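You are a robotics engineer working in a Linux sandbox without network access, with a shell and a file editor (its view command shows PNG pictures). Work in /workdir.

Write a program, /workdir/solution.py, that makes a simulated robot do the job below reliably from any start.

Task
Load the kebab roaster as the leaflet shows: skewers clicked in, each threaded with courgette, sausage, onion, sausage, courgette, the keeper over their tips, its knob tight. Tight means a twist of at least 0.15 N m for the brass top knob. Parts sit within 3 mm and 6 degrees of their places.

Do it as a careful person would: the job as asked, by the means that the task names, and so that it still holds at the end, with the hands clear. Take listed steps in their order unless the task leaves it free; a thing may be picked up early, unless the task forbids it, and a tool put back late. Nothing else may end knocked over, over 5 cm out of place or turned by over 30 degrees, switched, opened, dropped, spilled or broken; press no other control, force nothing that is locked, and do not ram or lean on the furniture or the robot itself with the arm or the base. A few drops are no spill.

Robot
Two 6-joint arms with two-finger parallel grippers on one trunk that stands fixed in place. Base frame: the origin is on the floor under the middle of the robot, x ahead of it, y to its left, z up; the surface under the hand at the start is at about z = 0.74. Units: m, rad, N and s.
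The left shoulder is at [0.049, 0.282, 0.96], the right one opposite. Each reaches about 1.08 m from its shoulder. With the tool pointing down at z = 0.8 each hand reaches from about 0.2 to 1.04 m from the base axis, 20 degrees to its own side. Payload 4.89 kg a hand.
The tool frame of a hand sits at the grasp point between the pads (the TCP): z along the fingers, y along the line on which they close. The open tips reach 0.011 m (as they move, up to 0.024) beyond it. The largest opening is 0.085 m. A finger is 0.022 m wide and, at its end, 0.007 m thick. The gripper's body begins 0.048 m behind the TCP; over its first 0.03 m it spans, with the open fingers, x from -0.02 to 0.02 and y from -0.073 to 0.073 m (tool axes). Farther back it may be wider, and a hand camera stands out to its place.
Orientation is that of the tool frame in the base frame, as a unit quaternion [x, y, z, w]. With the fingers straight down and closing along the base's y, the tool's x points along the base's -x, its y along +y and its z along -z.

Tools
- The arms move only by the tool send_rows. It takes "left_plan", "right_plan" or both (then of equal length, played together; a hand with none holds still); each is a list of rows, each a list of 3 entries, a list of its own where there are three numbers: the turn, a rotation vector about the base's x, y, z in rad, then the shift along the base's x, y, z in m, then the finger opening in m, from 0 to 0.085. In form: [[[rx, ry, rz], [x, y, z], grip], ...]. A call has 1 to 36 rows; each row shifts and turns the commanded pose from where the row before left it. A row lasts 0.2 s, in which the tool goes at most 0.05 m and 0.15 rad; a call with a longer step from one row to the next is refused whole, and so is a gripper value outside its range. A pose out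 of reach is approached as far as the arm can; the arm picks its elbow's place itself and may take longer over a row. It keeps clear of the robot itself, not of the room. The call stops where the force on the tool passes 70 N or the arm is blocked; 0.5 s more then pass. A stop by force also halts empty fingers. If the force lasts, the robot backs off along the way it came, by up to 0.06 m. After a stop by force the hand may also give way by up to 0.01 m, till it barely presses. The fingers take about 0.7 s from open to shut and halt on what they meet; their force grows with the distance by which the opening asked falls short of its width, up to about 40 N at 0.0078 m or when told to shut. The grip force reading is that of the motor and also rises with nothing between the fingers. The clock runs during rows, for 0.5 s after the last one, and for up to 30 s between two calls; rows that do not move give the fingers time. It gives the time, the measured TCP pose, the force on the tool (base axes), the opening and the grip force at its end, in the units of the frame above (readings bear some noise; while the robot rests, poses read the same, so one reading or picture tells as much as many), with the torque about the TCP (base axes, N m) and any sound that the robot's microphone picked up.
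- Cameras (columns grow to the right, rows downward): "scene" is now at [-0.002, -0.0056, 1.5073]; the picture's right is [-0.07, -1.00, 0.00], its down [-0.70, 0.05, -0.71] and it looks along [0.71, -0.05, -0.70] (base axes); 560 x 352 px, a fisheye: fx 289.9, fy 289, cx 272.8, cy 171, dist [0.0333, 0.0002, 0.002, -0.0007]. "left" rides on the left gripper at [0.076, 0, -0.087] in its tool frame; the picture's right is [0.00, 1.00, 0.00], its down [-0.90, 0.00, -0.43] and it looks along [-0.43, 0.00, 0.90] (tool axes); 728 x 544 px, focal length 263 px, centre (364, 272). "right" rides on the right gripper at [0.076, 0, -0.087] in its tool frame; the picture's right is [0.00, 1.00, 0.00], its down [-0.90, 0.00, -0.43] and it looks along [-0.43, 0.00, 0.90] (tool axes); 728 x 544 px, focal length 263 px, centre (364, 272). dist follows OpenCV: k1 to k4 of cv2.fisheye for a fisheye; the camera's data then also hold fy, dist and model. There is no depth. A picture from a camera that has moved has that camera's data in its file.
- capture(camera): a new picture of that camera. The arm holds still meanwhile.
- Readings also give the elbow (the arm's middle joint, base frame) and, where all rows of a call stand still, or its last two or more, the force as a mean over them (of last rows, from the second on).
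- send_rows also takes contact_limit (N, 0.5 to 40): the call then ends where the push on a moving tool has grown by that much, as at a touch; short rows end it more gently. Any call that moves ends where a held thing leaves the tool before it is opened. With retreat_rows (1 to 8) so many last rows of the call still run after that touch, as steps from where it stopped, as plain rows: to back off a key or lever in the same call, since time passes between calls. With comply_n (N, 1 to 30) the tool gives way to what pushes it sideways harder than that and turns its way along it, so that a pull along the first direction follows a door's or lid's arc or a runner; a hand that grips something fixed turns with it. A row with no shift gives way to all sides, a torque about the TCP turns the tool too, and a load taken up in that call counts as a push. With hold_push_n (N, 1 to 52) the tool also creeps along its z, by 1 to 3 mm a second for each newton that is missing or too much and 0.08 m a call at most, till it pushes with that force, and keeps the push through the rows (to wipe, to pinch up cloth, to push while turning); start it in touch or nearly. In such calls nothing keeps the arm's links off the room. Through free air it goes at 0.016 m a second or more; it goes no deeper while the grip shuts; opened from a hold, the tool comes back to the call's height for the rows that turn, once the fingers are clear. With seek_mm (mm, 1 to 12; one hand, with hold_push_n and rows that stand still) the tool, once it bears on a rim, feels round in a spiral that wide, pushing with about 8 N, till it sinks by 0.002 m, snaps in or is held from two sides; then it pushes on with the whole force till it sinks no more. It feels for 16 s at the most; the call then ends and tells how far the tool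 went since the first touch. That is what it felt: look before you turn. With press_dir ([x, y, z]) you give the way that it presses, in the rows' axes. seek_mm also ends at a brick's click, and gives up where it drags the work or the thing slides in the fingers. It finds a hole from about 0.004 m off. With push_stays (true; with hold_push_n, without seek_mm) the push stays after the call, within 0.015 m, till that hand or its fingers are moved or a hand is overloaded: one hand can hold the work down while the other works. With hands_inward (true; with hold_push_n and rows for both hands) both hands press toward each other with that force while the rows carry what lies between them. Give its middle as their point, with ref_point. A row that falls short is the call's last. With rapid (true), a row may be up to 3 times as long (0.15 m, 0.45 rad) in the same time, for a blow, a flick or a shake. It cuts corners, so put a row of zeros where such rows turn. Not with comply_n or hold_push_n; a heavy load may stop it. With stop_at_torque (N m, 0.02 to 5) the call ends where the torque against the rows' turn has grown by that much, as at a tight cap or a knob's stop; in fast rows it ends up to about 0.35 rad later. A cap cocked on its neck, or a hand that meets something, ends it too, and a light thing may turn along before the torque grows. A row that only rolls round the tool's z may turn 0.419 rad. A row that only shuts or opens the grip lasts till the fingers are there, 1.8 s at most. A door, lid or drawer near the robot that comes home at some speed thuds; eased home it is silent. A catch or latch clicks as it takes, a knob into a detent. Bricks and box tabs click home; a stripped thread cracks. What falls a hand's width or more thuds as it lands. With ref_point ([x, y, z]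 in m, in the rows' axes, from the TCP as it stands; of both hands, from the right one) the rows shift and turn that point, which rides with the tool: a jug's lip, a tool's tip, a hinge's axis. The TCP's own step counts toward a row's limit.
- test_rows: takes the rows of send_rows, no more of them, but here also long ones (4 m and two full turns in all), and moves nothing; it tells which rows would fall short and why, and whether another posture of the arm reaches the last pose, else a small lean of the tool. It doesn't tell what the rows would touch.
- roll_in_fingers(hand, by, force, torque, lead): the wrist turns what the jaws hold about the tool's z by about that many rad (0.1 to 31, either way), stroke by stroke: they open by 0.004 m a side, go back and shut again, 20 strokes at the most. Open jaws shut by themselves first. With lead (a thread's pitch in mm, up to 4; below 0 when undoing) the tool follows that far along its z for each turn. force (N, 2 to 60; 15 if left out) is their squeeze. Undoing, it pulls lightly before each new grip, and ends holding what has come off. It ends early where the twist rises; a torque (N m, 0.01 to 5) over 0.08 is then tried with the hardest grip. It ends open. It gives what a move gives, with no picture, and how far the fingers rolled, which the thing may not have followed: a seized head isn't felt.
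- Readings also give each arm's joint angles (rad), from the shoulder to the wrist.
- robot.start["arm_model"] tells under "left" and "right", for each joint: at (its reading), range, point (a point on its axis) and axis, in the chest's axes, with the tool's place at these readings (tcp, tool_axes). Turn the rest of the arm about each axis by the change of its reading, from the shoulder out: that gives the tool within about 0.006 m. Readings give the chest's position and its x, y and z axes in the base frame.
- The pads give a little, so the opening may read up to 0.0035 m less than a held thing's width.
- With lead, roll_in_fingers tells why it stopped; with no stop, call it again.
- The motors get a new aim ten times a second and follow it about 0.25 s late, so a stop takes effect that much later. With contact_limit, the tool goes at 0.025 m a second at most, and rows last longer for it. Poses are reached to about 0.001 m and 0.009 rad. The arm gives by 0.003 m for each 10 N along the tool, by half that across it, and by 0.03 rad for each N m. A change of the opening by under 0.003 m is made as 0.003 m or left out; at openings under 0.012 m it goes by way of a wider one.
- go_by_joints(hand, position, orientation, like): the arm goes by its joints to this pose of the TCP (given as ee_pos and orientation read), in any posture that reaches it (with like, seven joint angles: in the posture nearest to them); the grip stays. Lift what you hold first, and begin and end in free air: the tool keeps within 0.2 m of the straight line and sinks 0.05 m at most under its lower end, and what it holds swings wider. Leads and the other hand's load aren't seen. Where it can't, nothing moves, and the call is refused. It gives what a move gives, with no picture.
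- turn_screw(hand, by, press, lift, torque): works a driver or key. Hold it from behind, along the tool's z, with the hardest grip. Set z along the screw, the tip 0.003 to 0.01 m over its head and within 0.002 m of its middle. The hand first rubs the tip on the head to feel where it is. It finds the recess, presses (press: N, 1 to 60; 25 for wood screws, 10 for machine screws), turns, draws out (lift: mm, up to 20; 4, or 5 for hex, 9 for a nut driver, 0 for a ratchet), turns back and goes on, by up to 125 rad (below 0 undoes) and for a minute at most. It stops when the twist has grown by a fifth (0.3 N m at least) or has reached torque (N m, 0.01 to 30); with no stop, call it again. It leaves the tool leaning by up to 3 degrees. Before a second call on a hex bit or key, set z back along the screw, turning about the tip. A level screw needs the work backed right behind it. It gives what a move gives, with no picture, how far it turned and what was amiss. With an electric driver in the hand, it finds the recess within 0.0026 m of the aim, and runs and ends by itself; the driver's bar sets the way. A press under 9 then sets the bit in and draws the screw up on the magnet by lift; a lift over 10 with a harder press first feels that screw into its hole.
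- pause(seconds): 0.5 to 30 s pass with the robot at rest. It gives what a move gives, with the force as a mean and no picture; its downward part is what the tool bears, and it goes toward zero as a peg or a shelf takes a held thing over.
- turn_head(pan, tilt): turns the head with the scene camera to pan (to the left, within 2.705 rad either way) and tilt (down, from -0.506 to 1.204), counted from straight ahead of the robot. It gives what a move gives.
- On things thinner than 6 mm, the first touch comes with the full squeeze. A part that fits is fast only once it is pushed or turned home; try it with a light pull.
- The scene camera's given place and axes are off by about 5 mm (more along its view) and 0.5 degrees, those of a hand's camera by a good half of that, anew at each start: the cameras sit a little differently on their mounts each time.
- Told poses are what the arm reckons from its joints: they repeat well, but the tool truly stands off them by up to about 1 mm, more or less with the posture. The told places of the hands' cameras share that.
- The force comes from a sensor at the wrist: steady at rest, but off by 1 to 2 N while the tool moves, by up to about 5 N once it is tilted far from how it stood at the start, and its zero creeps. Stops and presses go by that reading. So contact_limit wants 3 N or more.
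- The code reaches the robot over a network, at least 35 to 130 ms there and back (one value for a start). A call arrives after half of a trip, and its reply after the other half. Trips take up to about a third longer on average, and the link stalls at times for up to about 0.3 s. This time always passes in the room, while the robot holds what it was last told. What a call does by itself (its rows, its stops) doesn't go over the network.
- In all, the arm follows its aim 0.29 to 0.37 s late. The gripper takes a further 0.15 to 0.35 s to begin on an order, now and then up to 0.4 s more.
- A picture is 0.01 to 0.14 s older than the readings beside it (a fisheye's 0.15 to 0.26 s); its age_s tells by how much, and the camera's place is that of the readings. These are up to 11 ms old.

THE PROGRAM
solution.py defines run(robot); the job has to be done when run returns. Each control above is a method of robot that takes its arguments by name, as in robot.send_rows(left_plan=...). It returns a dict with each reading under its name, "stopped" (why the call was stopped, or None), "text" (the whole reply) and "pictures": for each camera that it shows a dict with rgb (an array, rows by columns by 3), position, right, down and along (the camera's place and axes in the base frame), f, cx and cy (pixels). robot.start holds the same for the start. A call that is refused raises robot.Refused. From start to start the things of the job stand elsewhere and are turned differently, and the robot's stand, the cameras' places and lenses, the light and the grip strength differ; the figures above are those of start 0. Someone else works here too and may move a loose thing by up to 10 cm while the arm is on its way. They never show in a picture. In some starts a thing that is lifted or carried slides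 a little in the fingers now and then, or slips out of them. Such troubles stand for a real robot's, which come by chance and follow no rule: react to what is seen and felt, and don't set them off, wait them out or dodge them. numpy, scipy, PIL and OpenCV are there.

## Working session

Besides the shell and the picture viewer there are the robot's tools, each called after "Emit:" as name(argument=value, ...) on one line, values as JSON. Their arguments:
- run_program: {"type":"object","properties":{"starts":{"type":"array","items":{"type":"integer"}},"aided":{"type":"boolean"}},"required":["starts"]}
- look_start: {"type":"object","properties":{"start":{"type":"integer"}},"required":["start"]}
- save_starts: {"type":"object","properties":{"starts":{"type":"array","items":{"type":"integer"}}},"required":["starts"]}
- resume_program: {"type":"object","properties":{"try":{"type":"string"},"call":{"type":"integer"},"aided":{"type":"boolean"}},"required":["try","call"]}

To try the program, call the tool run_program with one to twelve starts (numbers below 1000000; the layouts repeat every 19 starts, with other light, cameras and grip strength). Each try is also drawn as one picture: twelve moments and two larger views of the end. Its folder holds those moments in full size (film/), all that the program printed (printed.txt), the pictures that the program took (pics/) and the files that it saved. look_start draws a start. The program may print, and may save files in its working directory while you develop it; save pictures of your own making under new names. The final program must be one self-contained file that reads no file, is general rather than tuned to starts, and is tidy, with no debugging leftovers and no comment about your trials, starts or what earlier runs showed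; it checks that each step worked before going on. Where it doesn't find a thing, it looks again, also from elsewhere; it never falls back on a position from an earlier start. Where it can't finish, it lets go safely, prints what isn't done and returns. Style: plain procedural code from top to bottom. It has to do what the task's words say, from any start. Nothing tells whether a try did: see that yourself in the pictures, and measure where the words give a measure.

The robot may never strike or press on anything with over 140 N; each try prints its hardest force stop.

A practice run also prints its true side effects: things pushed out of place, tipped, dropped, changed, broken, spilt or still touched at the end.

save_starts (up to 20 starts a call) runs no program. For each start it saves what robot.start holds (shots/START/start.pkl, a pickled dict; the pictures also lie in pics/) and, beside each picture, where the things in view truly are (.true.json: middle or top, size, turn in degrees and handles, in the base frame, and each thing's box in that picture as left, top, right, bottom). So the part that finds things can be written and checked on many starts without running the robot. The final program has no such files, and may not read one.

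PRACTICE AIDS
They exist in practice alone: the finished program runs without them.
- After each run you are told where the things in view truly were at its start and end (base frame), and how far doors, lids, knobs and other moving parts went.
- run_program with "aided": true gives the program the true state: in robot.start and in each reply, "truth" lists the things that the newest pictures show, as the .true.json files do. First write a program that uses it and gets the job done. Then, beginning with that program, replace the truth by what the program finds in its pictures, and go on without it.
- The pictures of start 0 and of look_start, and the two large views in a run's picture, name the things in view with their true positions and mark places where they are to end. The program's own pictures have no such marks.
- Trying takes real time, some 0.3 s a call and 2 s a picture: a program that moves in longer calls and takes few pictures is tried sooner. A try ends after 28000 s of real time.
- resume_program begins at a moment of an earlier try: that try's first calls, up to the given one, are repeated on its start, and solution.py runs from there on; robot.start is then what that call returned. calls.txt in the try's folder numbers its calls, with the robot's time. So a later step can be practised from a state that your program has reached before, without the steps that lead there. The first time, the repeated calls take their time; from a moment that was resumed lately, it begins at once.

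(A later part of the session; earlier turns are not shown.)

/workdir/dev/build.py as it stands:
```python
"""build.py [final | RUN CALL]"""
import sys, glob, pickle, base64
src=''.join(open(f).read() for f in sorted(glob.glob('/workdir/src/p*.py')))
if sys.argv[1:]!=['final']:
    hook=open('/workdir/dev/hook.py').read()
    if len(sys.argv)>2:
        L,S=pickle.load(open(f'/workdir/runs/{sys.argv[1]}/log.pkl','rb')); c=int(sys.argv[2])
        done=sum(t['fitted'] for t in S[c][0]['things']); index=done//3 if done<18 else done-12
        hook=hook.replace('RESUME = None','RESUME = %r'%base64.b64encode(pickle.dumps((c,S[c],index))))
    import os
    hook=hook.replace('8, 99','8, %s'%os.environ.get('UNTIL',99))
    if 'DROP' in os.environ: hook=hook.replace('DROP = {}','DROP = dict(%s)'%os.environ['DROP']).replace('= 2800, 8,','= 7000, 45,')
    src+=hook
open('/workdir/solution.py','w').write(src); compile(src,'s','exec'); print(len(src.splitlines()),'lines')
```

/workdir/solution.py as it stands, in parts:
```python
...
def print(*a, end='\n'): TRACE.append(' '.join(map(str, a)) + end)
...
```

```bash
cd /workdir && cat src/p5_plan.py src/p6_look.py
```

```text
# ---------------------------------------------------------------- room for the hand

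MARGINAL = 100


def obstacles(but=None):
    """Points on all that stands on the table."""
    bodies = [(SHAPES[thing["kind"]], thing["pose"]) for thing in state["things"] if thing is not but]
    return np.vstack([skin(*body) for body in [*bodies, (ROASTER, state["roaster"]), (LEAFLET, state["leaflet"])]])


def clearance(boxes, pose, points, enough=0.02):
    local = (points - pose[0]) @ pose[1]
    local = local[((local > boxes[:, 0].min(0) - enough) & (local < boxes[:, 1].max(0) + enough)).all(1)]
    outside = np.maximum(boxes[:, :1] - local, local - boxes[:, 1:]).clip(0)
    return np.sqrt((outside ** 2).sum(2).min(initial=enough ** 2))


def floor_gap(boxes, pose):
    """The height of the boxes over the table, the board or the tray."""
    points = box_points(boxes, pose, 4)
    return (points[:, 2] - ground(points, 0.002)).min()


def arm_is_free(hand, pose, points, spare=0.0):
    """Whether the arm takes the pose, with so much reach to spare, and touches nothing."""
    arm = arm_points(hand, shifted(pose, spare * unit(at_height(pose[0] - SHOULDER[hand], 0))))
    if arm is None:
        return False
    room = min(leaflet_clearance(arm).min(), arm[:, 2].min() - state["board"][0][2] - 0.025)
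    return min(room, cdist(arm, points[points[:, 2] > arm[:, 2].min() - 0.07]).min(initial=1)) > 0.065


def pose_is_free(hand, pose, boxes, points, spare=0.0):
    return arm_is_free(hand, pose, points, spare) and leaflet_clearance(box_points(boxes, pose)).min() > 0.002 + spare


def tightness(hand, poses, boxes, points):
    """A cost that grows as the room for the hand at these poses shrinks.

    It passes MARGINAL where no room is left for errors, and is infinite where there is none at all.
    """
    yaw, lean = yaw_and_lean(poses[0][1])
    floor = floor_gap(boxes, poses[0]) if abs(yaw) < 2.5 and np.linalg.norm(lean) < 1.05 else 0
    if floor < 0.0005 or not all(arm_is_free(hand, pose, points) for pose in poses):
        return np.inf
    room = min(min(clearance(boxes, pose, points), leaflet_clearance(box_points(boxes, pose)).min() - 0.003) for pose in poses)
    if room < 0.0005:
        return np.inf
    cramped = [not arm_is_free(hand, poses[-1], points, spare) for spare in (-0.02, 0.006, 0.015, 0.035)]
    marginal = any(cramped[:2]) or room < 0.002 or floor < 0.0015 or abs(yaw) > 2.4 or np.linalg.norm(lean) > 0.96
    awkward = 0.1 * yaw ** 2 + 3 * (lean @ lean) + 0.5 * sum(cramped)
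    return MARGINAL * marginal + 0.02 / room + 0.006 / min(floor, 0.0028) - 3 + awkward


# ---------------------------------------------------------------- routes

def clear_height(pose, parts, points, margin=0.015):
    """The least height of the TCP at which the parts (boxes and their pose in the tool's axes) pass over everything."""
    floor, lifts = state["board"][0][2] + 0.043, []
    points = points[(points[:, 2] > floor - margin) & (abs(points[:, :2] - pose[0][:2]) < 0.22).all(1)]
    for boxes, hold in parts:
        p, R = compose(pose, hold)
        crossings = ((points - p) @ R - (boxes + [[-margin], [margin]])[:, :, None]) / (R[2] + 1e-9)
        enter, leave = crossings.min(1).max(2), crossings.max(1).min(2)
        lifts.append(leave[leave > enter].max(initial=floor - box_points(boxes, (p, R))[:, 2].min()))
    return pose[0][2] + max(lifts)


def route(start, goal, bend, parts, points):
    """Stations up from the start, along a bow and down to the goal. A load is kept low."""
    count = 2 * int(max((gap(start[0], goal[0]) + np.pi * np.linalg.norm(bend)) / 0.034, swing(start, goal) / 0.12) + 1)
    way = [shifted(pose, np.sin(np.pi * k / count) * bend) for k, pose in enumerate([start, *blend(start, goal, count)])]
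    needed = np.array([max(clear_height(pose, parts, points), pose[0][2] * (len(parts) == 1)) for pose in way])
    needed = np.array([start[0][2], *[needed[max(k - 2, 0):k + 3].max() for k in range(0, count + 1, 2)], goal[0][2]])
    heights = np.minimum(np.maximum.accumulate(needed), np.maximum.accumulate(needed[::-1])[::-1])
    return [(at_height(p, z), R) for (p, R), z in zip([start, *way[::2], goal], heights)]


def best_route(hand, goal, parts, points):
    """The shortest and lowest route that the arm can follow."""
    start, routes = state["aim"][hand], []
    for bend in [np.zeros(3)] + [size * heading(angle) for size in (0.05, 0.11, 0.2) for angle in np.arange(8) * np.pi / 4]:
        stations = route(start, goal, bend, parts, points)
        if all(pose_is_free(hand, pose, parts[0][0], points) for pose in stations[2:-1]):
            climb = max(p[2] for p, R in stations) - max(start[0][2], goal[0][2])
            routes.append((climb + 0.3 * np.linalg.norm(bend), stations))
        if routes and min(cost for cost, _ in routes) < (0.018 if state["load"] else 0.035) + 0.3 * np.linalg.norm(bend):
            break
    if not routes:
        raise Failed("there is no free way for the hand")
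    return min(routes, key=lambda r: r[0])[1]


# ---------------------------------------------------------------- choosing a hold and a place

SPINS = [(np.zeros(3), turn(angle * UP)) for angle in np.radians(range(0, 360, 15))]
HOVER = 0.012


def holds(kind, slants):
    """Ways to grip a thing across its axis: a cost, the thing's pose in the tool's axes, and the play between the open pads."""
    shape, found = SHAPES[kind], []
    tip = finger_reach(shape["width"])
    for slant in np.radians(slants):
        R = turn([0, slant, 0]) @ tool_axes()
        for depth in shape["deepest"] - np.arange(0, 0.011 if "tint" in shape else 0.001, 0.002):
            for aside in (0, -0.004, 0.004, -0.007, 0.007) if abs(np.sin(slant)) > 0.4 else (0,):
                middle = np.array([aside, 0, tip - depth])
                line = middle + np.linspace(-0.5, 0.5, 40)[:, None] * shape["height"] * R[:, 2]
                contact = shape["height"] * ((abs(line[:, 0]) < 0.01) & (line[:, 2] < tip - 0.001)).mean()
                if contact > 0.0045:
                    cost = 0.02 / contact + 100 * (shape["deepest"] - depth + abs(aside)) + 5 * min(abs(slant), 0.4)
                    found += [(cost + extra, (middle - shape["middle"] * R[:, 2], R), play) for play, extra in ((0.02, 0), (0.011, 1.5))]
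    return sorted(found, key=lambda hold: hold[0])


def backed_off(kind, grasp):
    """The pose from which the hand closes in on a thing."""
    return shifted(grasp, 0.075 * UP if kind == "skewer" else 0.01 * UP - 0.04 * grasp[1][:, 2])


def way_out(kind, grasp):
    """The poses that have to be free for a grasp. In the tray, threaded slices may overhang the hand."""
    lifts = (0.02, 0.1) if in_tray(grasp[0]) else ()
    return [grasp, *[shifted(grasp, lift * UP) for lift in lifts], backed_off(kind, grasp)]


def berth_pose(berth, height):
    return compose(state["roaster"], (berth["place"] + height * UP, np.eye(3)))


def release_height(berth, hold):
    """How low a held thing can be brought: to its seat, onto the thread, or till the skewer's tip is near the palm."""
    if berth["kind"] == "knob":
        return berth["entry"] - 0.003
    if berth["kind"] not in FOOD:
        return berth["seat"]
    return max(berth["seat"], berth["entry"] + (hold[0][2] + PALM - 0.004) / hold[1][2, 2])


def berth_cost(hand, berth, spin, hold, points):
    """How hard it is to come at the berth with this hold, the thing turned by spin. The near berth is kept for last."""
    width = SHAPES[berth["kind"]]["width"]
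    beside = points[np.linalg.norm((points - berth_pose(berth, 0)[0])[:, :2], axis=1) > 0.022]
    poses = [compose(compose(berth_pose(berth, height), spin), invert(hold))
             for height in (release_height(berth, hold), berth["entry"] + HOVER)]
    cost = tightness(hand, poses, hand_boxes(width + 0.01, width), beside)
    sight = np.linspace(compose(poses[1], (CAMERA_PLACE, np.eye(3)))[0], berth_pose(berth, 0)[0], 12)[:8]
    behind_post = np.linalg.norm((sight - state["roaster"][0])[:, :2], axis=1).min() < 0.017
    return cost + 2 * gap(poses[0][0], SHOULDER[hand]) + 4 * behind_post + 3 * (berth["place"][0] < -0.01)


def best_berth(hand, kind, hold, points, berths):
    """The cost, the berth and the spin that are easiest with this hold."""
    return min([(berth_cost(hand, berth, spin, hold, points), berth, spin) for berth in berths
                for spin in (SPINS[::8] if kind == "keeper" else SPINS)], key=lambda option: option[0])


def free_spots(points):
    """A few places on the board, well apart, that are clear of all else and near to both arms."""
    p, R = state["board"]
    spots = p + plan_grid((0, 0), BOARD_HALF - 0.035, 0.01, 0).reshape(-1, 3) @ R.T
    room = cdist(spots[:, :2], points[::3, :2]).min(1) * (ground(spots) < p[2] + 0.001)
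    stretch = cdist(spots, list(SHOULDER.values())).max(1)
    merit, chosen = np.minimum(room, 0.06) - 0.3 * (stretch - 0.85).clip(0) - 0.02 * stretch - (room < 0.035), []
    for _ in range(4):
        chosen.append(spots[merit.argmax()])
        merit[np.linalg.norm(spots - chosen[-1], axis=1) < 0.07] = -np.inf
    return chosen


def best_spot(hand, kind, hold, points, spots, tilts):
    """The cost and the tool's pose for setting a thing down on the board, tilted within the given range."""
    best, shape = (np.inf, None), SHAPES[kind]
    boxes = hand_boxes(shape["width"] + 0.01, shape["width"])
    for pitch in np.radians(range(-50, 51, 5)):
        tilt = np.degrees(tilt_of(right_way_up(kind, compose((np.zeros(3), pitched(0, pitch)), hold))))
        if not tilts[0] <= tilt <= tilts[1]:
            continue
        awry = 0.1 * abs(tilt - (90 if tilts[0] else 0))
        for rank, spot in enumerate(spots):
            for yaw in np.radians(range(-135, 136, 30)):
                if awry + 0.3 * rank >= best[0]:
                    break
                pose = spot, pitched(yaw, pitch)
                pose = shifted(pose, spot - middle_of(kind, compose(pose, hold)))
                pose = shifted(pose, (spot[2] - skin(shape, compose(pose, hold))[:, 2].min()) * UP)
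                fall = max(0.0025 - floor_gap(boxes, pose), 0)
                pose = shifted(pose, fall * UP)
                if fall < 0.006:
                    cost = tightness(hand, [pose, shifted(pose, 0.05 * UP)], boxes, points) + awry + 0.3 * rank + 300 * fall
                    best = min(best, (cost, pose), key=lambda option: option[0])
    return best


def plan_pick(things, slants, least, best_place, *where):
    """The cheapest way to take one of the things so that it can then be put in a place; None if none costs under least."""
    kind, best = things[0]["kind"], None
    width, around = SHAPES[kind]["width"], [obstacles(thing) for thing in things]
    for hold_cost, plain_hold, play in holds(kind, slants):
        if hold_cost + 1 > least:
            break
        boxes, places = hand_boxes(width + play, width), {}
        for thing, points in zip(things, around):
            for hand in SIDE:
                for number, spin in enumerate(SPINS):
                    hold = compose(plain_hold, spin)
                    grasp = compose(thing["pose"], invert(hold))
                    cost = hold_cost + 2 * gap(grasp[0], SHOULDER[hand])
                    cost += sum(2 + 4 * (hand == other and np.trace(R.T @ grasp[1]) > 2.7) for other, R in thing["failures"])
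                    cost += tightness(hand, way_out(kind, grasp), boxes, points) if cost < least else 0
                    if cost < least:
                        case = hand, number * (kind == "keeper")
                        if case not in places:
                            places[case] = best_place(hand, kind, hold, points, *where)[0]
                        if cost + places[case] < least:
                            least, best = cost + places[case], (hand, thing, hold, play)
    return best


def plan_rake(thing):
    """A hand, a pose and a stroke that draw a thing in the tray out to the nearest gap between the skewers.

    The shut fingertips hook behind the thing where there is room for that, and else bear on its top.
    """
    shape, place, foot = SHAPES[thing["kind"]], place_of(thing), state["roaster"][0]
    points, boxes = obstacles(thing), hand_boxes(0.002)
    top = at_height(place, skin(shape, thing["pose"])[:, 2].max())
    mouths = foot - (0.072 - shape["width"] / 4) * unit(SOCKETS) @ state["roaster"][1].T
    stroke = at_height(min(mouths, key=lambda mouth: gap(mouth, place)) - place, 0)
    if thing["kind"] == "skewer" or gap(place + stroke, foot) < gap(place, foot) + 0.006:
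        return None
    tip = np.array(list(product((-0.011, 0.011), (-0.008, 0.008), [finger_reach(0.002)])))
    best = np.inf, None
    for behind_middle, sunk in ((shape["width"] / 2 + 0.003, 0.004), (shape["width"] / 4, 0.001), (0, 0)):
        back = behind_middle * unit(stroke)
        for lean, way, yaw in product(*map(np.radians, ([15, 25, 35, 45, 54], range(50, 131, 10), range(-135, 136, 15)))):
            R = tool_axes(yaw, lean * heading(bearing(stroke) + way))
            corners = tip @ R.T
            start = top - back - sunk * UP - corners[corners[:, 2] < corners[:, 2].min() + 0.002].mean(0)
            poses = [(start + shift, R) for shift in (0, stroke / 2, stroke, 0.03 * UP, 0.1 * UP)]
            for hand in SIDE:
                option = tightness(hand, poses, boxes, points), (hand, poses[0], stroke + back / 2)
                best = min(best, option, key=lambda option: option[0])
        if best[0] < MARGINAL:
            break
    return best[1]


# ---------------------------------------------------------------- getting about and looking

def travel(hand, goal, grip=None):
    """Take the hand to the goal, over all that is in the way. The other hand is parked first.

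    A skewer may run down through the pads unnoticed, so it is carried under a force guard.
    """
    if state["hand"] not in (hand, None):
        travel(state["hand"], parking(state["hand"]))
    state["hand"], load = hand, state["load"]
    before = state["grip"][hand]
    grip = before if grip is None else grip
    parts = [(hand_boxes(max(before, grip), min(before, grip)), SAME)]
    if load:
        parts = [(hand_boxes(SHAPES[load["kind"]]["width"]), SAME), (SHAPES[load["kind"]]["boxes"], state["hold"])]
    start, lifted, *way, over, end = best_route(hand, goal, parts, obstacles(load))
    if lifted[0][2] > start[0][2] + 0.002 and not move(hand, lifted, step=0.025):
        raise Failed("the hand was stopped as it rose")
    state["grip"][hand] = grip
    guard = dict(step=0.01, contact_limit=4) if load and load["kind"] == "skewer" else {}
    if not move(hand, *way, over, over, end, end, **guard):
        raise Failed("the hand was stopped on its way")


def view_from(hand, place, R):
    """A view with the tool as near to the place as it can safely be."""
    points, boxes = obstacles(), hand_boxes(WIDE)
    for back in np.arange(0, 0.5, 0.01):
        pose = place + back * unit(at_height(SHOULDER[hand] - place, 0)), R
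        pose = at_height(pose[0], max(place[2], clear_height(pose, [(boxes, SAME)], points))), R
        if pose_is_free(hand, pose, boxes, points, 0.012):
            break
    travel(hand, pose, WIDE)
    return look(hand)


def look_round(place, height):
    """Views of a place on the table from three sides."""
    hand = min(SIDE, key=lambda hand: gap(place, SHOULDER[hand]) - 0.08 * (hand == state["hand"]))
    yaws = sorted((-1.5, 0, 1.5), reverse=bool(yaw_and_lean(state["aim"][hand][1])[0] > 0))
    return [view_from(hand, at_height(place, state["board"][0][2] + height), tool_axes(yaw)) for yaw in yaws]


def survey():
    """Calibrate both hand cameras on the roaster, then find the board, the leaflet and the parts."""
    for hand in SIDE:
        move(hand, parking(hand))
    state.update(things=[], mount={hand: np.zeros(6) for hand in SIDE}, offset={hand: np.zeros(3) for hand in SIDE})
    rough = at_height(spot_roaster(), 0.752), np.eye(3)
    state.update(roaster=rough, board=shifted(rough, [-0.045, 0, 0]), leaflet=shifted(rough, [0.15, 0, -0.008]))
    views, roasters = {}, {}
    for hand, side in SIDE.items():
        inward = unit(at_height(SHOULDER[hand] - rough[0], 0))
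        views[hand] = [view_from(hand, rough[0] + [x, y * side, 0.22], pitched(yaw * side, pitch)) for x, y, yaw, pitch in
                       ((-0.1, 0.5, 0, 0.05), (-0.03, 0.44, 0.9, 0), (-0.1, 0.3, 0, 0.1), (0, 0.19, 0, 0.05))]
        close = [view_from(hand, rough[0] + 0.218 * UP + back * inward, pitched(yaw * side, pitch)) for back, yaw, pitch in
                 ((0.03, 1.2, 0), (0.02, -0.6, -0.15), (0.03, -2.3, 0), (0.1, -0.9, 0.45))]
        state["mount"][hand], roasters[hand] = calibrate(close, best_shift(close, ROASTER, rough, 0.024, 0.002)[1])
        views[hand] += close
        if scores([mounted(view, state["mount"][hand]) for view in close], ROASTER, roasters[hand])[0] < 0.45:
            raise Failed("the roaster is not where it was seen")
    foot = np.mean([pose[0] for pose in roasters.values()], axis=0)
    state["roaster"] = foot, turn(np.mean([bearing(pose[1][:, 0]) for pose in roasters.values()]) * UP)
    state["offset"] = {hand: foot - roasters[hand][0] for hand in SIDE}
    views = [mounted(dict(view, tool=shifted(view["tool"], state["offset"][hand])), state["mount"][hand])
             for hand in SIDE for view in views[hand]]
    find_board_and_leaflet(views[2::8] + views[3::8])
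    find_things(views)


def search(kinds, near, radius=np.inf, height=0.2):
    """Go over the table, outward from a place, till all things of these kinds are accounted for."""
    p, R = state["board"]
    places = [p + R @ [x, y, 0] for x in (-0.07, 0.13) for y in np.linspace(-0.48, 0.48, 5)]
    for place in sorted(places, key=lambda place: gap(place, near)):
        if gap(place, near) < radius and any(missing(kind) > 0 for kind in kinds):
            take_stock(look_round(place, height), place)


def find_everything():
    for _ in range(3):
        try:
            survey()
            search(NEEDED, state["aim"][state["hand"]][0])
            return
        except Failed as reason:
            print(f"Looking again: {reason}.")
    raise Stuck("the roaster and its parts could not be made out")


def refit(views, thing):
    """Fit a loose thing again where it was last seen, a skewer together with its holder. Tells whether it is still there."""
    shape, pose, others = SHAPES[thing["kind"]], thing["pose"], blockers(views, place_of(thing), thing)
    in_holder = thing["kind"] == "skewer" and any(gap(holder["pose"][0], pose[0]) < 0.008 for holder in loose("holder"))
    if in_holder:
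        shape = SHAPES["stand"]
    lift, lean = (0.0005, 0.03) if tilt_of(pose) > 0.05 else (0, 0.005)
    poses = [fit_pose(views, shape, start, [0.003, 0.003, lift, lean, lean, 0.05], (3, 2, 1.5, 1.5), others, pivot=shape["middle"])
             for start in (best_shift(views, shape, pose, 0.008, 0.002, others)[1], pose)]
    found = [edge_scores(views, shape, pose, others)[0] for pose in poses]
    if max(found) > 0.27:
        thing["pose"] = poses[np.argmax(found)]
    return max(found) > 0.27


def in_plain_view(view, thing):
    points = skin(SHAPES[thing["kind"]], thing["pose"])[::3]
    return visible(view, points, blockers([view], place_of(thing), thing)).mean() > 0.75


def lose(thing):
    """Strike out a thing that is not where it was, and with a skewer the holder that it stood in."""
    for other in [thing, *loose("holder")]:
        if gap(other["pose"][0], thing["pose"][0]) < 0.005:
            forget(other)


def gone_from(views, place, radius):
    """Fit the loose things round a place again, and list those that are no longer there."""
    near = [(thing, [view for view in views if in_plain_view(view, thing)]) for thing in loose()
            if gap(place_of(thing), place) < radius and thing["kind"] != "holder"]
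    return [thing for thing, seeing in near if seeing and not refit(seeing, thing)]


def take_stock(views, place):
    for thing in gone_from(views, place, 0.22):
        lose(thing)
    find_things(views)


def inspect(thing):
    """Make out from close by how a thing lies."""
    kind, place = thing["kind"], place_of(thing)
    views = look_round(place, 0.1)
    score, pose = guess(views, kind, place, blockers(views, place, thing), True)
    if score < 0.4:
        lose(thing)
        raise Failed(f"the {kind} is not where it was")
    thing.update(pose=pose, inspected=True)


def slid_poses(view, kind, was, firm):
    """Where a held thing may have slid and swivelled to between the pads, each pose with a doubt. Sliding down is likeliest."""
    shape, R, found = SHAPES[kind], view["tool"][1], []
    slides = plan_grid((0, 0), (0.0121, 0.0121), 0.001, 0).reshape(-1, 3)[:, [0, 2, 1]]
    slide_doubts = abs(slides) @ [30, 0, 6] + 10 * (-slides[:, 2]).clip(0)
    swivels = (0, -0.04, 0.04, -0.1, 0.1, -0.2, 0.2, -0.35, 0.35)
    for swivel, spin in product(swivels, np.linspace(-0.36, 0.36, 13) if kind == "keeper" else [0]):
        axes = turn(swivel * R[:, 1]) @ was[1] @ turn(spin * UP)
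        pose = middle_of(kind, was) - shape["middle"] * axes[:, 2], axes
        best = np.argmax(edge_scores([view], shape, pose, shifts=slides @ R.T) - slide_doubts)
        doubt = slide_doubts[best] + (0.06 + 0.1 * (swivel != 0) if firm else 0.04 + 0.15 * abs(swivel))
        found.append((doubt, shifted(pose, R @ slides[best])))
    return found


def gripped_height(hold):
    """How far above its foot the pads have a skewer."""
    return ([0, 0, 0.012] - hold[0]) @ hold[1][:, 2]


def swung_poses(view, was, standing):
    """The same for a skewer. If it is standing on the board, it may also have run down through the pads."""
    length, found = gripped_height(state["hold"]), []
    pivot = was[0] + length * was[1][:, 2]
    for swivel in 0.01 * (np.arange(-60, 61) if standing else np.arange(-7, 8)):
        axes = turn(swivel * view["tool"][1][:, 1]) @ was[1]
        if standing:
            length = (pivot[2] - state["board"][0][2]) / axes[2, 2]
        found.append((0.06 * (swivel != 0) + 0.1 * abs(swivel), (pivot - length * axes[:, 2], axes)))
    return sorted(found, key=lambda t: t[0] - edge_scores([view], SHAPES["skewer"], t[1])[0])[:8]


def refit_load(view, standing=False):
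    """Measure how the held thing sits between the fingers.

    A picture tells little along the line of sight, so a thing has slid only where it leaves no doubt;
    how far a skewer has slid, it tells only when that is standing on the board.
    """
    thing, R = state["load"], view["tool"][1]
    kind, shape, was = thing["kind"], SHAPES[thing["kind"]], compose(view["tool"], state["hold"])
    firm = kind == "skewer" or kind == "knob" and state["hold"][1][2, 2] < -0.99
    sigma = [0.0003, 0.0004, 0.0001, 0.005, 0.002, 0.01] if firm else [0.001, 0.0006, 0.0003, 0.02, 0.04, 0.04]
    sight = unit(was[0] - view["eye"])
    frame = np.column_stack([np.cross(R[:, 1], sight), R[:, 1], sight])
    starts = swung_poses(view, was, standing) if kind == "skewer" else [(0.0, was), *slid_poses(view, kind, was, firm)]
    poses = [fit_pose([view], shape, pose, sigma, (3, 2, 1.5, 1.5), axes=frame, pivot=shape["middle"]) for _, pose in starts]
    found = [edge_scores([view], shape, pose)[0] for pose in poses]
    best = np.argmax([score - doubt for score, (doubt, _) in zip(found, starts)])
    far_off = gripped_height(state["hold"]) > 0.1
    if found[best] < (0.14 if far_off else 0.23):
        raise Failed(f"the {kind} can't be made out in the hand")
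    thing["pose"], state["hold"] = poses[best], compose(invert(view["tool"]), poses[best])


def refit_roaster(view):
    """Fit the roaster and its skewers again, searching wider if it has been pushed; what is on it moves with it."""
    old, fitted = state["roaster"], [thing for thing in state["things"] if thing["fitted"]]
    feet = [compose(invert(old), thing["pose"])[0] for thing in fitted if thing["kind"] == "skewer"]
    rods = [solid + [x, y, 0, z, z] for x, y, z in feet for solid in SHAPES["skewer"]["solids"]]
    shape = make_shape([*ROASTER["solids"], *rods], ROASTER_RINGS)
    others = [(SHAPES[thing["kind"]], thing["pose"]) for thing in state["things"]
              if gap(thing["pose"][0], old[0]) < 0.2 and not (thing["fitted"] and thing["kind"] == "skewer")]
    for half, yaws in ((0.006, [0]), (0.03, np.arange(-0.2, 0.21, 0.04)), (0.11, np.arange(-0.5, 0.51, 0.1))):
        pose = max([best_shift([view], shape, (old[0], turn(yaw * UP) @ old[1]), half, 0.0015, others) for yaw in yaws],
                   key=lambda t: t[0])[1]
        pose = fit_pose([view], shape, pose, [0.002, 0.002, 0, 0, 0, 0.005 + half / 2 * (len(yaws) > 1)], (3, 2, 1.5, 1.5), others)
        if scores([view], shape, pose, others)[0] > 0.4:
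            break
    else:
        raise Failed("the roaster is not where it was")
    state["roaster"] = pose
    for thing in fitted:
        thing["pose"] = compose(pose, compose(invert(old), thing["pose"]))
```

```bash
cd /workdir && cat src/p7_job.py; cat dev/hook.py
```

```text
# ---------------------------------------------------------------- handling

SKEWER_SEAT, HUB_TOP, THREAD_START, THREAD_LEAD, KNOB_TORQUE = 0.012, 0.1563, 0.1613, 1.0, 0.25
STRAIGHT = (0, -8, 8, -16, 16)
SLANTED = [slant * sign for slant in (0, 15, 30, 40, 45, 50, 60, 75, 90, 105, 120, 130, 135, 140, 150, 165, 180) for sign in (1, -1)][1:-1]
UPRIGHT, LYING, LEANING, ANY_WAY = (0, 11), (79, 106), (45, 180), (0, 180)
ASIDES = 0.001 * np.array([(0, 0), (0, 0), (1.8, 0), (-1.8, 0), (1, 1.4), (1, -1.4), (-1, 1.4), (-1, -1.4), (3.5, 0), (-3.5, 0)])


def holding(hand, kind):
    width = SHAPES[kind]["width"]
    return 0.6 * width < opening(hand) < width + 0.004 and state["reply"][hand + "_grip_force"] > 3


def pick_up(hand, thing, hold, play):
    kind, width = thing["kind"], SHAPES[thing["kind"]]["width"]
    grasp = compose(thing["pose"], invert(hold))
    thing["failures"].append((hand, grasp[1]))
    travel(hand, backed_off(kind, grasp), width + play)
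    gone = gone_from([look(hand)], place_of(thing), 0.13)
    if gone and len(thing["failures"]) == 1:
        raise Failed(f"the {gone[0]['kind']} is not where it was")
    grasp = compose(thing["pose"], invert(hold))
    if not settle(hand, backed_off(kind, grasp), tolerance=0.001):
        raise Failed(f"the {kind} is out of reach")
    move_by(hand, grasp[0] - backed_off(kind, grasp)[0], step=0.005, contact_limit=5)
    if np.linalg.norm(tool_pose(hand)[0] - grasp[0]) > 0.005:
        raise Failed(f"the fingers met something by the {kind}")
    if not refit([look(hand)], thing) and len(thing["failures"]) <= 2:
        raise Failed(f"the {kind} is not between the fingers")
    error = (compose(thing["pose"], invert(hold))[0] - tool_pose(hand)[0]) * [1, 1, 0]
    if np.linalg.norm(error) > 0.0012:
        move_by(hand, error)
    hold = compose(invert(tool_pose(hand)), thing["pose"])
    set_grip(hand, width - 0.0045 if kind in FOOD else 0)
    if not holding(hand, kind):
        raise Failed(f"the {kind} was not caught")
    hold = hold[0], turn(-np.cross(hold[1][:, 2], [0, 1, 0]) * hold[1][1, 2]) @ hold[1]
    state["load"], state["hold"] = thing, shifted(hold, -middle_of(kind, hold) * [0, 1, 0])
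    thing["failures"].pop()


def let_go(hand):
    set_grip(hand, SHAPES[state["load"]["kind"]]["width"] + 0.01)
    state["load"] = None


def set_down(hand, tilt_ranges):
    """Put the held thing on a free spot of the board, tilted within the first of the ranges that can be met."""
    thing, points = state["load"], obstacles(state["load"])
    kind, shape, spots = thing["kind"], SHAPES[thing["kind"]], free_spots(points)
    poses = [best_spot(hand, kind, state["hold"], points, spots, tilts)[1] for tilts in tilt_ranges]
    pose = next((pose for pose in poses if pose), None)
    if pose is None:
        raise Failed(f"there is no place to put the {kind} down")
    travel(hand, shifted(pose, 0.03 * UP))
    refit_load(look(hand))
    points = skin(shape, thing["pose"])
    boxes = hand_boxes(shape["width"] + 0.01, shape["width"])
    move_by(hand, -min((points[:, 2] - ground(points)).min(), floor_gap(boxes, tool_pose(hand)) - 0.002) * UP,
            step=0.004, contact_limit=4)
    thing.update(pose=right_way_up(kind, compose(tool_pose(hand), state["hold"])), inspected=False)
    let_go(hand)
    move_by(hand, 0.04 * UP, step=0.02)
    inspect(thing)


def rake(thing, hand, pose, stroke):
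    """Draw a thing out from between the skewers with the shut fingertips, and look where it has got to."""
    set_grip(hand, 0)
    travel(hand, shifted(pose, 0.03 * UP))
    settle(hand, shifted(pose, 0.012 * UP))
    if not move_by(hand, -0.016 * UP, step=0.002, contact_limit=3):
        move_by(hand, -0.0015 * UP)
    move_by(hand, stroke, step=0.004, contact_limit=8)
    move_by(hand, 0.03 * UP, step=0.01)
    forget(thing)
    take_stock(look_round(pose[0], 0.2), pose[0])


def feel_skewer(hand):
    """Find how far a skewer has run down through the pads, by touching its foot on a free spot of the board."""
    points, axis = obstacles(state["load"]), state["hold"][1][:, 2]
    highest, lowest = (shifted(state["hold"], (gripped_height(state["hold"]) - height) * axis)
                       for height in (min(gripped_height(state["hold"]), SHAPES["skewer"]["middle"] - 0.012), SKEWER_LENGTH + 0.01))
    pose = best_spot(hand, "skewer", highest, points, free_spots(points), (0, 20))[1]
    if pose is None:
        raise Failed("there is no place to stand the skewer")
    state["hold"], slack = lowest, np.linalg.norm(lowest[0] - highest[0])
    try:
        travel(hand, shifted(pose, (slack + 0.01) * UP))
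    finally:
        state["hold"] = highest
    if move_by(hand, -(slack + 0.025) * UP, step=0.005, contact_limit=3):
        raise Failed("the skewer did not meet the board")
    refit_load(look(hand), standing=True)


def foot_height(hand):
    return compose(tool_pose(hand), state["hold"])[0][2] - state["roaster"][0][2]


def line_up(hand, berth, spin, aside):
    """Look at the held thing and the roaster, and bring the one just over its berth on the other."""
    for _ in range(4):
        view = look(hand)
        refit_load(view)
        refit_roaster(view)
        goal = shifted(compose(berth_pose(berth, berth["entry"] + HOVER), spin), aside)
        if berth_cost(hand, berth, spin, state["hold"], obstacles(state["load"])) == np.inf:
            raise Failed(f"the {berth['kind']} sits badly in the hand")
        p, R = compose(invert(goal), state["load"]["pose"])
        if not settle(hand, compose(goal, invert(state["hold"])), state["hold"][0]):
            raise Failed(f"the hand was stopped over the {berth['kind']}'s place")
        if np.linalg.norm(p) < 0.005 and Rotation.from_matrix(R).magnitude() < 0.08:
            return


def lower_in(hand, berth, spin):
    """Lower the held thing into its berth under a force guard, trying a little to the side where it catches."""
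    for attempt, aside in enumerate(ASIDES):
        line_up(hand, berth, spin, tool_pose(hand)[1][:, :2] @ aside)
        lowest = release_height(berth, state["hold"])
        if move_by(hand, (max(berth["entry"] - 0.008, lowest) - foot_height(hand)) * UP, step=0.002, contact_limit=4):
            move_by(hand, (lowest - foot_height(hand)) * UP, step=0.005, contact_limit=5)
        if not holding(hand, berth["kind"]):
            raise Failed(f"the {berth['kind']} left the hand")
        if foot_height(hand) < berth["caught"]:
            return
        early = foot_height(hand) - berth["entry"] - 0.0008
        if attempt == 0 and abs(early) < 0.012:
            # The height of the touch tells what the picture can't: the distance from the camera.
            sight = state["hold"][0] - CAMERA_PLACE
            state["hold"] = shifted(state["hold"], early * sight / sight[2])
        move_by(hand, (berth["entry"] + HOVER - foot_height(hand)) * UP, step=0.01)
    raise Failed(f"the {berth['kind']} would not go in")


def click_in(berth):
    """Press the skewer home with the palm, taking a fresh grip first if its tip is not just under that."""
    skewer = state["load"]
    if np.linalg.norm(state["hold"][0] + SKEWER_LENGTH * state["hold"][1][:, 2] + PALM * UP) > 0.015:
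        let_go(state["hand"])
        plan = plan_pick([skewer], STRAIGHT, np.inf, best_berth, [berth])
        if not plan:
            raise Failed("the skewer can't be gripped in its socket")
        pick_up(*plan)
    for _ in range(2):
        state["heard"] = []
        rest(state["hand"], 10, hold_push_n=50, press_dir=[0, 0, -1])
        rest(state["hand"], 4, hold_push_n=2, press_dir=[0, 0, -1])
        if any("snap" in sound or "click" in sound for sound in state["heard"]):
            return
    raise Failed("the skewer did not click in")


def start_thread(hand):
    """Press the knob down its stud, feeling for the hole if need be, till it holds against a light pull."""
    for feeling in ({}, dict(seek_mm=5)):
        rest(hand, 8, hold_push_n=6, press_dir=[0, 0, -1], **feeling)
        rest(hand, 4, hold_push_n=1.5, press_dir=[0, 0, -1])
        came_off = move_by(hand, 0.006 * UP, step=0.001, contact_limit=3)
        if not holding(hand, "knob"):
            raise Failed("the knob left the hand")
        if not came_off:
            return
    raise Failed("the knob did not take the thread")


def tighten(hand):
    """Run the knob down with the hand on its axis, till a fresh grip meets the full torque at once."""
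    over_knob = THREAD_START + holds("knob", [0])[0][1][0][2]
    settle(hand, (state["roaster"][0] + over_knob * UP, tool_axes(yaw_and_lean(tool_pose(hand)[1])[0])))
    for _ in range(8):
        reply = state["robot"].roll_in_fingers(hand=hand, by=31, force=20, torque=KNOB_TORQUE, lead=THREAD_LEAD)
        take_reply(hand, reply)
        state["grip"][hand] = opening(hand)
        if opening(hand) < SHAPES["knob"]["width"] / 2:
            raise Failed("the knob left its stud")
        if "torque asked for" in reply["text"] and reply["fingers rolled"] < 0.3:
            if tool_pose(hand)[0][2] > state["roaster"][0][2] + over_knob - 0.002:
                raise Stuck("the knob binds before it is down")
            return
    raise Stuck("the knob did not come tight")


def bring_in(hand, berths):
    """Carry the held thing to one of the berths and lower it in. Gives the berth."""
    thing = state["load"]
    cost, berth, spin = best_berth(hand, thing["kind"], state["hold"], obstacles(thing), berths)
    if cost == np.inf:
        raise Failed(f"the {thing['kind']} sits badly in the hand")
    travel(hand, compose(compose(berth_pose(berth, berth["entry"] + HOVER), spin), invert(state["hold"])))
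    lower_in(hand, berth, spin)
    thing["pose"] = compose(berth_pose(berth, berth["seat"]), spin)
    return berth


def close(berths, berth):
    berths[:] = [other for other in berths if other is not berth]


def put_in(hand, berths):
    thing, kind = state["load"], state["load"]["kind"]
    berth = bring_in(hand, berths)
    if kind == "skewer":
        click_in(berth)
        hand = state["hand"]
    if kind == "knob":
        start_thread(hand)
    let_go(hand)
    if kind == "knob":
        tighten(hand)
    thing["fitted"] = True
    top = state["roaster"][0][2] + max(berth["entry"], berth["seat"] + SHAPES[kind]["solids"][:, 4].max())
    move_by(hand, (top + 0.032 - tool_pose(hand)[0][2]) * UP, step=0.025)
    rest(hand)
    if presence([look(hand)], thing) < 0.25:
        forget(thing)
        raise Failed(f"the {kind} is not in its place")
    close(berths, berth)


def presence(views, thing):
    """How well the pictures bear out that the thing is in its place."""
    shape, others = SHAPES[thing["kind"]], blockers(views, place_of(thing), thing)
    pose = fit_pose(views, shape, thing["pose"], [0.001, 0.001, 0.001, 0.02, 0.02, 0.02], (3, 2, 1.5), others)
    return edge_scores(views, shape, pose, others)[0]


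def carry_one(kind, berths):
    """Bring a thing of this kind into a berth; failing that, to where and how it is easier to take."""
    for height in (0.2, 0.14):
        if not loose(kind):
            search([kind], state["aim"][state["hand"]][0], height=height)
    if not loose(kind):
        raise Stuck(f"no {kind} was found")
    # What has fallen into the tray goes first, before more slices wall it in.
    fallen = [thing for thing in loose(kind) if in_tray(place_of(thing))][:1]
    things = fallen or loose(kind)
    for thing in things:
        if not thing["inspected"] and (kind == "knob" or kind in FOOD and (tilt_of(thing["pose"]) > 0.07 or thing["failures"])):
            inspect(thing)
    for limit in (MARGINAL, np.inf):
        plan = plan_pick(things, STRAIGHT[:1] if kind == "knob" else STRAIGHT, limit, best_berth, berths)
        if plan:
            pick_up(*plan)
            if kind == "skewer":
                move_by(plan[0], 0.039 * UP, step=0.025)
                refit_load(look(plan[0]))
            put_in(plan[0], berths)
            return
        for tilts in (UPRIGHT, LYING):
            plan = plan_pick(things, SLANTED, limit, best_spot, free_spots(obstacles()), tilts)
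            if plan:
                pick_up(*plan)
                set_down(plan[0], (UPRIGHT, LYING))
                return
        plan = plan_rake(*fallen) if fallen and limit == MARGINAL else None
        if plan:
            rake(*fallen, *plan)
            return
    raise Failed(f"no {kind} can be gripped")


def count_landed(views, berths):
    """A slice or the keeper that left the fingers over its berth may have landed in it."""
    for berth in list(berths):
        kind = berth["kind"]
        thing = dict(kind=kind, pose=berth_pose(berth, berth["seat"]), fitted=True)
        if kind in (*FOOD, "keeper") and missing(kind) > 0 and presence(views, thing) > 0.4:
            state["things"].append(thing)
            close(berths, berth)


def recover(berths):
    """After a mishap: put down what is still held, and look the place over."""
    hand, load = state["hand"], state["load"]
    place = tool_pose(hand)[0]
    if load and holding(hand, load["kind"]) and load["kind"] == "skewer":
        feel_skewer(hand)
        return
    if load and holding(hand, load["kind"]):
        set_down(hand, (UPRIGHT, LYING, ANY_WAY))
    elif load:
        forget(load)
        let_go(hand)
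    elif not opening(hand) > state["grip"][hand] - 0.002 or state["grip"][hand] < 0.02:
        set_grip(hand, opening(hand) + 0.012)
    views = look_round(place, 0.2)
    take_stock(views, place)
    count_landed(views, berths)
    search(NEEDED, place, 0.3)


def fill(kind, places, entry, caught, seat):
    """Put a thing of this kind at each of the places on the roaster.

    Its foot meets the place at the height entry, has gone in once it is below caught, and ends at seat.
    """
    berths = [dict(kind=kind, place=place, entry=entry, caught=caught, seat=seat) for place in places]
    troubled = False
    for _ in range(24):
        try:
            if troubled:
                recover(berths)
            elif state["load"]:
                put_in(state["hand"], berths)
            else:
                carry_one(kind, berths)
            troubled = False
        except (Failed, state["robot"].Refused) as reason:
            print(f"Trying again: {reason}.")
            troubled = True
        if not berths:
            return
    raise Stuck(f"{len(berths)} of the {kind} places are still empty")


def steps():
    tip, seat, axis = SKEWER_SEAT + SKEWER_LENGTH, SKEWER_SEAT + COLLAR_HIGH, [np.zeros(3)]
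    yield "skewer", SOCKETS, SOCKET_TOP, SOCKET_TOP - 0.0035, SKEWER_SEAT
    for kind in LAYERS:
        yield kind, SOCKETS, tip, tip - 0.015, seat
        seat += SHAPES[kind]["height"]
    yield "keeper", axis, STUD_TOP, tip - 0.003, POST_SHOULDER
    yield "knob", axis, STUD_TOP, STUD_TOP + 0.004, HUB_TOP


def withdraw(hand):
    """Put down what is still held, on a free spot or else straight below, and take the hand clear."""
    load = state["load"]
    if load and holding(hand, load["kind"]):
        with suppress(Failed):
            set_down(hand, [LEANING] if load["kind"] == "skewer" else [UPRIGHT, LYING, ANY_WAY])
    if state["load"]:
        if holding(hand, load["kind"]):
            move_by(hand, (0.002 - floor_gap(hand_boxes(opening(hand)), tool_pose(hand))) * UP, step=0.005, contact_limit=3)
        let_go(hand)
    try:
        travel(hand, parking(hand))
    except Failed:
        move_by(hand, 0.15 * UP, step=0.01, contact_limit=5)


def run(robot):
    begin(robot)
    todo = list(steps())
    try:
        find_everything()
        while todo:
            fill(*todo[0])
            todo.pop(0)
        print("The roaster is loaded and its knob is tight.")
    except (Stuck, robot.Refused) as reason:
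        print(f"Stopped: {reason}. Not done: {', '.join(step[0] for step in todo)}.")
    if state["hand"]:
        withdraw(state["hand"])


# ======== development hooks
import pickle, traceback, copy, sys, time, base64
np.set_printoptions(precision=4, suppress=True, linewidth=200)
LOG, SNAPS, CALLS = [], {}, [0]
RESUME = None
T_MAX, MISHAPS, UNTIL = 2800, 8, 99
TRACE, _print = [], print
def print(*a, end='\n'): TRACE.append(' '.join(map(str, a)) + end)
def now(): return '[%3d %5.0fs v%d]' % (CALLS[0], state['reply']['time_s'], len(LOG) - 1)
def desc(pose):
    y, l = yaw_and_lean(pose[1]); return '(%.4f %.4f %.4f yaw %.0f lean %.0f)' % (*pose[0], np.degrees(y), np.degrees(np.linalg.norm(l)))
def mm(v): return np.round(1000 * np.asarray(v), 1)
def snap(): return copy.deepcopy({k: v for k, v in state.items() if k not in ('robot', 'reply')})
class Proxy:
    def __init__(self, robot): self._r = robot; self.start = robot.start; self.Refused = robot.Refused
    def __getattr__(self, name):
        def call(**kw):
            CALLS[0] += 1
            if state.get('reply') and state['reply']['time_s'] > T_MAX or LAST.get('mishaps', 0) > MISHAPS: raise SystemError('dev limit')
            r = getattr(self._r, name)(**kw)
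            heard = [l for l in r['text'].splitlines() if l.startswith('heard')]
            hand = state.get('hand') or 'left'
            if name == 'roll_in_fingers': kw = dict(rolled=r['fingers rolled'])
            if name == 'roll_in_fingers' or r.get('stopped') or heard or 'out of reach' in r['text'] or 'seek_mm' in kw:
                print('   [%3d]' % CALLS[0], name, {k: v for k, v in kw.items() if 'plan' not in k}, str(r.get('stopped'))[:130], heard, 'REACH' if 'out of reach' in r['text'] else '',
                      'z %.4f' % r[hand + '_ee_pos'][2], 'F', r[hand + '_wrist_force'],
                      *(['SLIP', state['load']['kind'], r[hand + '_ee_pos'][:2], 'from roaster %.3f' % gap(r[hand + '_ee_pos'], state['roaster'][0]), 'of', len(kw.get(hand + '_plan', []))] if 'left the tool' in str(r.get('stopped')) and state['load'] else []))
            return r
        return call
_look = look
def look(hand):
    v = _look(hand)
    f = sys._getframe(1); names = []
    while f and len(names) < 4: names.append(f.f_code.co_name); f = f.f_back
    d = {k: v[k] for k in ('hand', 'tool', 'opening', 'f', 'middle', 'eye', 'axes')}
    d['png'] = cv2.imencode('.png', v['rgb'])[1]; d['tag'] = '<'.join(names); d['time'] = state['reply']['time_s']
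    d['read'] = read_pose(hand); d['id'] = len(LOG); v['id'] = len(LOG); d['state'] = snap(); d['call'] = CALLS[0]
    LOG.append(d)
    return v
def traced(name, before=None, after=None):
    inner = globals()[name]
    def outer(*a, **kw):
        memo = before(*a, **kw) if before else None
        out = inner(*a, **kw)
        if after: after(memo, out, *a, **kw)
        return out
    globals()[name] = outer
LAST = {}
traced('scores', after=lambda m, out, *a, **kw: LAST.update(score=out.max()))
traced('edge_scores', after=lambda m, out, *a, **kw: LAST.update(edge=max(LAST.get('edge', 0), out.max()), last=out.max()))
def _b(kind, berths):
    if sum(t['fitted'] for t in state['things']) >= UNTIL: raise Stuck('far enough')
    SNAPS[CALLS[0]] = (snap(), kind, copy.deepcopy(berths)); print(now(), 'CARRY', kind, len(berths), 'cpu %.0f' % time.process_time())
traced('carry_one', _b)
traced('pick_up', lambda hand, thing, hold, play: print(now(), ' pick', hand, desc(compose(thing['pose'], invert(hold))), 'tilt %.0f' % np.degrees(tilt_of(thing['pose'])), 'play', play),
       lambda m, o, hand, *a: print(now(), ' held open %.4f grip %.1f' % (opening(hand), state['reply'][hand + '_grip_force']), 'F', force(hand)))
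def _a(m, out, views, thing):
    d = place_of(thing) - m
    if not out or np.linalg.norm(d) > 0.0015 or LAST['last'] < 0.4: print(now(), '   refit', thing['kind'], place_of(thing).round(3), out, 'edge %.2f' % LAST['last'], 'moved', mm(d))
traced('refit', lambda views, thing: place_of(thing), _a)
def _a(m, out, view, **kw):
    k = state['load']['kind']; h = state['hold']
    print(now(), '   load', 'edge %.2f' % LAST['edge'], 'slid', mm(middle_of(k, h) - middle_of(k, m)), 'turned', np.degrees(Rotation.from_matrix(h[1] @ m[1].T).as_rotvec()).round(1), end='')
    if 'line_up' not in LOG[-1]['tag']: print()
traced('refit_load', lambda view, **kw: (LAST.update(edge=0), state['hold'])[1], _a)
traced('refit_roaster', lambda view: state['roaster'], lambda m, o, view: print(' | roaster %.2f' % LAST['score'], mm(state['roaster'][0] - m[0])[:2]))
traced('lower_in', after=lambda m, o, hand, berth, spin: print(now(), ' lowered', desc(tool_pose(hand)), 'foot %.4f' % foot_height(hand), 'F', force(hand)))
traced('presence', after=lambda m, out, views, thing: print(now(), ' in place', thing['kind'], out > 0.25, '%.2f' % out))
traced('inspect', after=lambda m, o, thing: print(now(), ' inspected', thing['kind'], place_of(thing), 'tilt %.0f' % np.degrees(tilt_of(thing['pose']))))
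traced('rake', lambda thing, hand, pose, stroke: print(now(), ' rake', hand, desc(pose), mm(stroke), place_of(thing)))
traced('feel_skewer', lambda *a: print(now(), ' feel'))
traced('set_down', lambda *a: print(now(), ' set down'))
traced('recover', lambda *a: (LAST.update(mishaps=LAST.get('mishaps', 0) + 1), print(now(), 'RECOVER')))
traced('lose', lambda thing: print(now(), '  lost', thing['kind'], place_of(thing)))
traced('find_things', lambda views: list(state['things']), lambda m, o, views: print(now(), '  found', [(t['kind'], place_of(t).round(3).tolist(), round(np.degrees(tilt_of(t['pose'])))) for t in state['things'] if not any(t is u for u in m)] if m else '', 'missing', {k: missing(k) for k in NEEDED if missing(k)}))
traced('survey', after=lambda *a: print(now(), 'roaster', state['roaster'][0], 'offset', mm(state['offset']['left'])))
DROP = {}
_send = send
def send(hand, poses, **options):
    """practice: let the load fall on its way to the roaster"""
    load = state['load']; f = sys._getframe(1); names = []
    while f and len(names) < 4: names.append(f.f_code.co_name); f = f.f_back
    if DROP and load and names[1:3] == ['travel', 'bring_in'] and gap(poses[-1][0], state['roaster'][0]) < 0.09 and poses[-1][0][2] > 0.85:
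        rng = np.random.default_rng(int(state['reply']['time_s'] * 1000))
        if rng.random() < DROP.get(load['kind'], 0):
            near = [k for k, p in enumerate(poses) if gap(p[0], state['roaster'][0]) < DROP['within']]
            k = max(int(rng.choice(near[:-1] or near)) - 2, 1); grip = state['grip'][hand]
            steps = [[Rotation.from_matrix(b[1] @ a[1].T).as_rotvec().tolist(), (b[0] - a[0]).tolist(), grip if j < k else SHAPES[load['kind']]['width'] + 0.012]
                     for j, (a, b) in enumerate(zip([state['aim'][hand], *poses], poses[:k + 4]))]
            for first in range(0, len(steps), 36): reply = state['robot'].send_rows(**{hand + '_plan': steps[first:first + 36]})
            state['aim'][hand] = poses[len(steps) - 1]; take_reply(hand, reply); rest(hand, 3)
            print(now(), 'DROPPED', load['kind'], 'over', mm(poses[min(k + 2, len(poses) - 1)][0] - state['roaster'][0]))
            return False
    return _send(hand, poses, **options)
_run = run
def run(robot):
    try:
        if RESUME:
            call, (saved, kind, berths), index = pickle.loads(base64.b64decode(RESUME))
            begin(Proxy(robot)); state.update(saved); CALLS[0] = call
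            todo = list(steps())[index:]; todo[0] = (kind, [b['place'] for b in berths], *todo[0][2:])
            globals().update(steps=lambda: todo, find_everything=lambda: None, begin=lambda r: None, park_both=lambda: None)
        _run(Proxy(robot))
    except Exception:
        print('dev limit' if 'dev limit' in traceback.format_exc() else traceback.format_exc()[-700:])
    finally:
        print(now(), 'END cpu %.0f' % time.process_time())
        pickle.dump((LOG, SNAPS), open('log.pkl', 'wb'))
        open('trace.txt', 'w').write(''.join(TRACE)); _print(''.join(l for l in TRACE if l[:1] not in '[ ' or ' END ' in l)[-700:])
```

```bash
cd /workdir && python3 dev/build.py final && python3 - <<'E'
import ast,re,collections
s=open('solution.py').read(); t=ast.parse(s)
names=collections.Counter(n.id for n in ast.walk(t) if isinstance(n,ast.Name) and isinstance(n.ctx,ast.Load))
top=[]
for n in t.body:
    if isinstance(n,(ast.FunctionDef,ast.ClassDef)): top.append(n.name)
    elif isinstance(n,ast.Assign):
        top+= [m.id for tg in n.targets for m in ast.walk(tg) if isinstance(m,ast.Name) and isinstance(m.ctx,ast.Store)]
    elif isinstance(n,(ast.Import,ast.ImportFrom)): top+=[(a.asname or a.name) for a in n.names]
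print('unused top', [n for n in top if not names[n]])
print('dups',[n for n,c in collections.Counter(top).items() if c>1])
import builtins
for f in [n for n in t.body if isinstance(n,ast.FunctionDef)]:
    st={m.id for m in ast.walk(f) if isinstance(m,ast.Name) and isinstance(m.ctx,ast.Store)}|{a.arg for m in ast.walk(f) if isinstance(m,ast.arguments) for a in m.args+m.kwonlyargs+[x for x in (m.vararg,m.kwarg) if x]}|{m.name for m in ast.walk(f) if isinstance(m,ast.ExceptHandler) and m.name}
    ld={m.id for m in ast.walk(f) if isinstance(m,ast.Name) and isinstance(m.ctx,ast.Load)}
    if st-ld-{'_'}: print(f.name,'unused',st-ld-{'_'})
    und=ld-st-set(top)-set(dir(builtins))
    if und: print(f.name,'UNDEFINED',und)
    sh=st&set(top)
    if sh: print(f.name,'shadows',sh)
for i,l in enumerate(s.splitlines(),1):
    if len(l)>125: print(i,len(l),l.strip()[:60])
E
python3 -m pyflakes solution.py 2>&1 | head
```

```text
1619 lines
unused top ['force', 'on_level', 'run']
dups []
finger_reach shadows {'opening'}
hand_boxes shadows {'opening'}
swing unused {'p'}
send shadows {'steps'}
visible shadows {'blockers'}
edge_terms shadows {'steps'}
best_route unused {'R'}
survey shadows {'close'}
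379 131 boxes=np.reshape(boxes, (-1, 2, 3)), walls=walls, halo=halo[
495 136 halo = halo[visible(view, halo, others) & ~behind(view, halo
497 131 inner, outer = (sample(view["tints"], project(view, part + s
758 134 any(np.linalg.norm(place_of(thing) - place) < 0.6 * SHAPES[t
787 132 score, pose, kind = max([(*guess(near, kind, place, others, 
842 127 room = min(min(clearance(boxes, pose, points), leaflet_clear
897 128 """Ways to grip a thing across its axis: a cost, the thing's
909 137 found += [(cost + extra, (middle - shape["middle"] * R[:, 2]
1143 131 poses = [fit_pose(views, shape, start, [0.003, 0.003, lift, 
1188 128 """Where a held thing may have slid and swivelled to between
1252 131 pose = fit_pose([view], shape, pose, [0.002, 0.002, 0, 0, 0,
1266 139 SLANTED = [slant * sign for slant in (0, 15, 30, 40, 45, 50,
1268 129 ASIDES = 0.001 * np.array([(0, 0), (0, 0), (1.8, 0), (-1.8, 
1346 132 for height in (min(gripped_height(state["hold"]), SHAPES["sk
1503 128 if not thing["inspected"] and (kind == "knob" or kind in FOO
python3.13: No module named pyflakes
```

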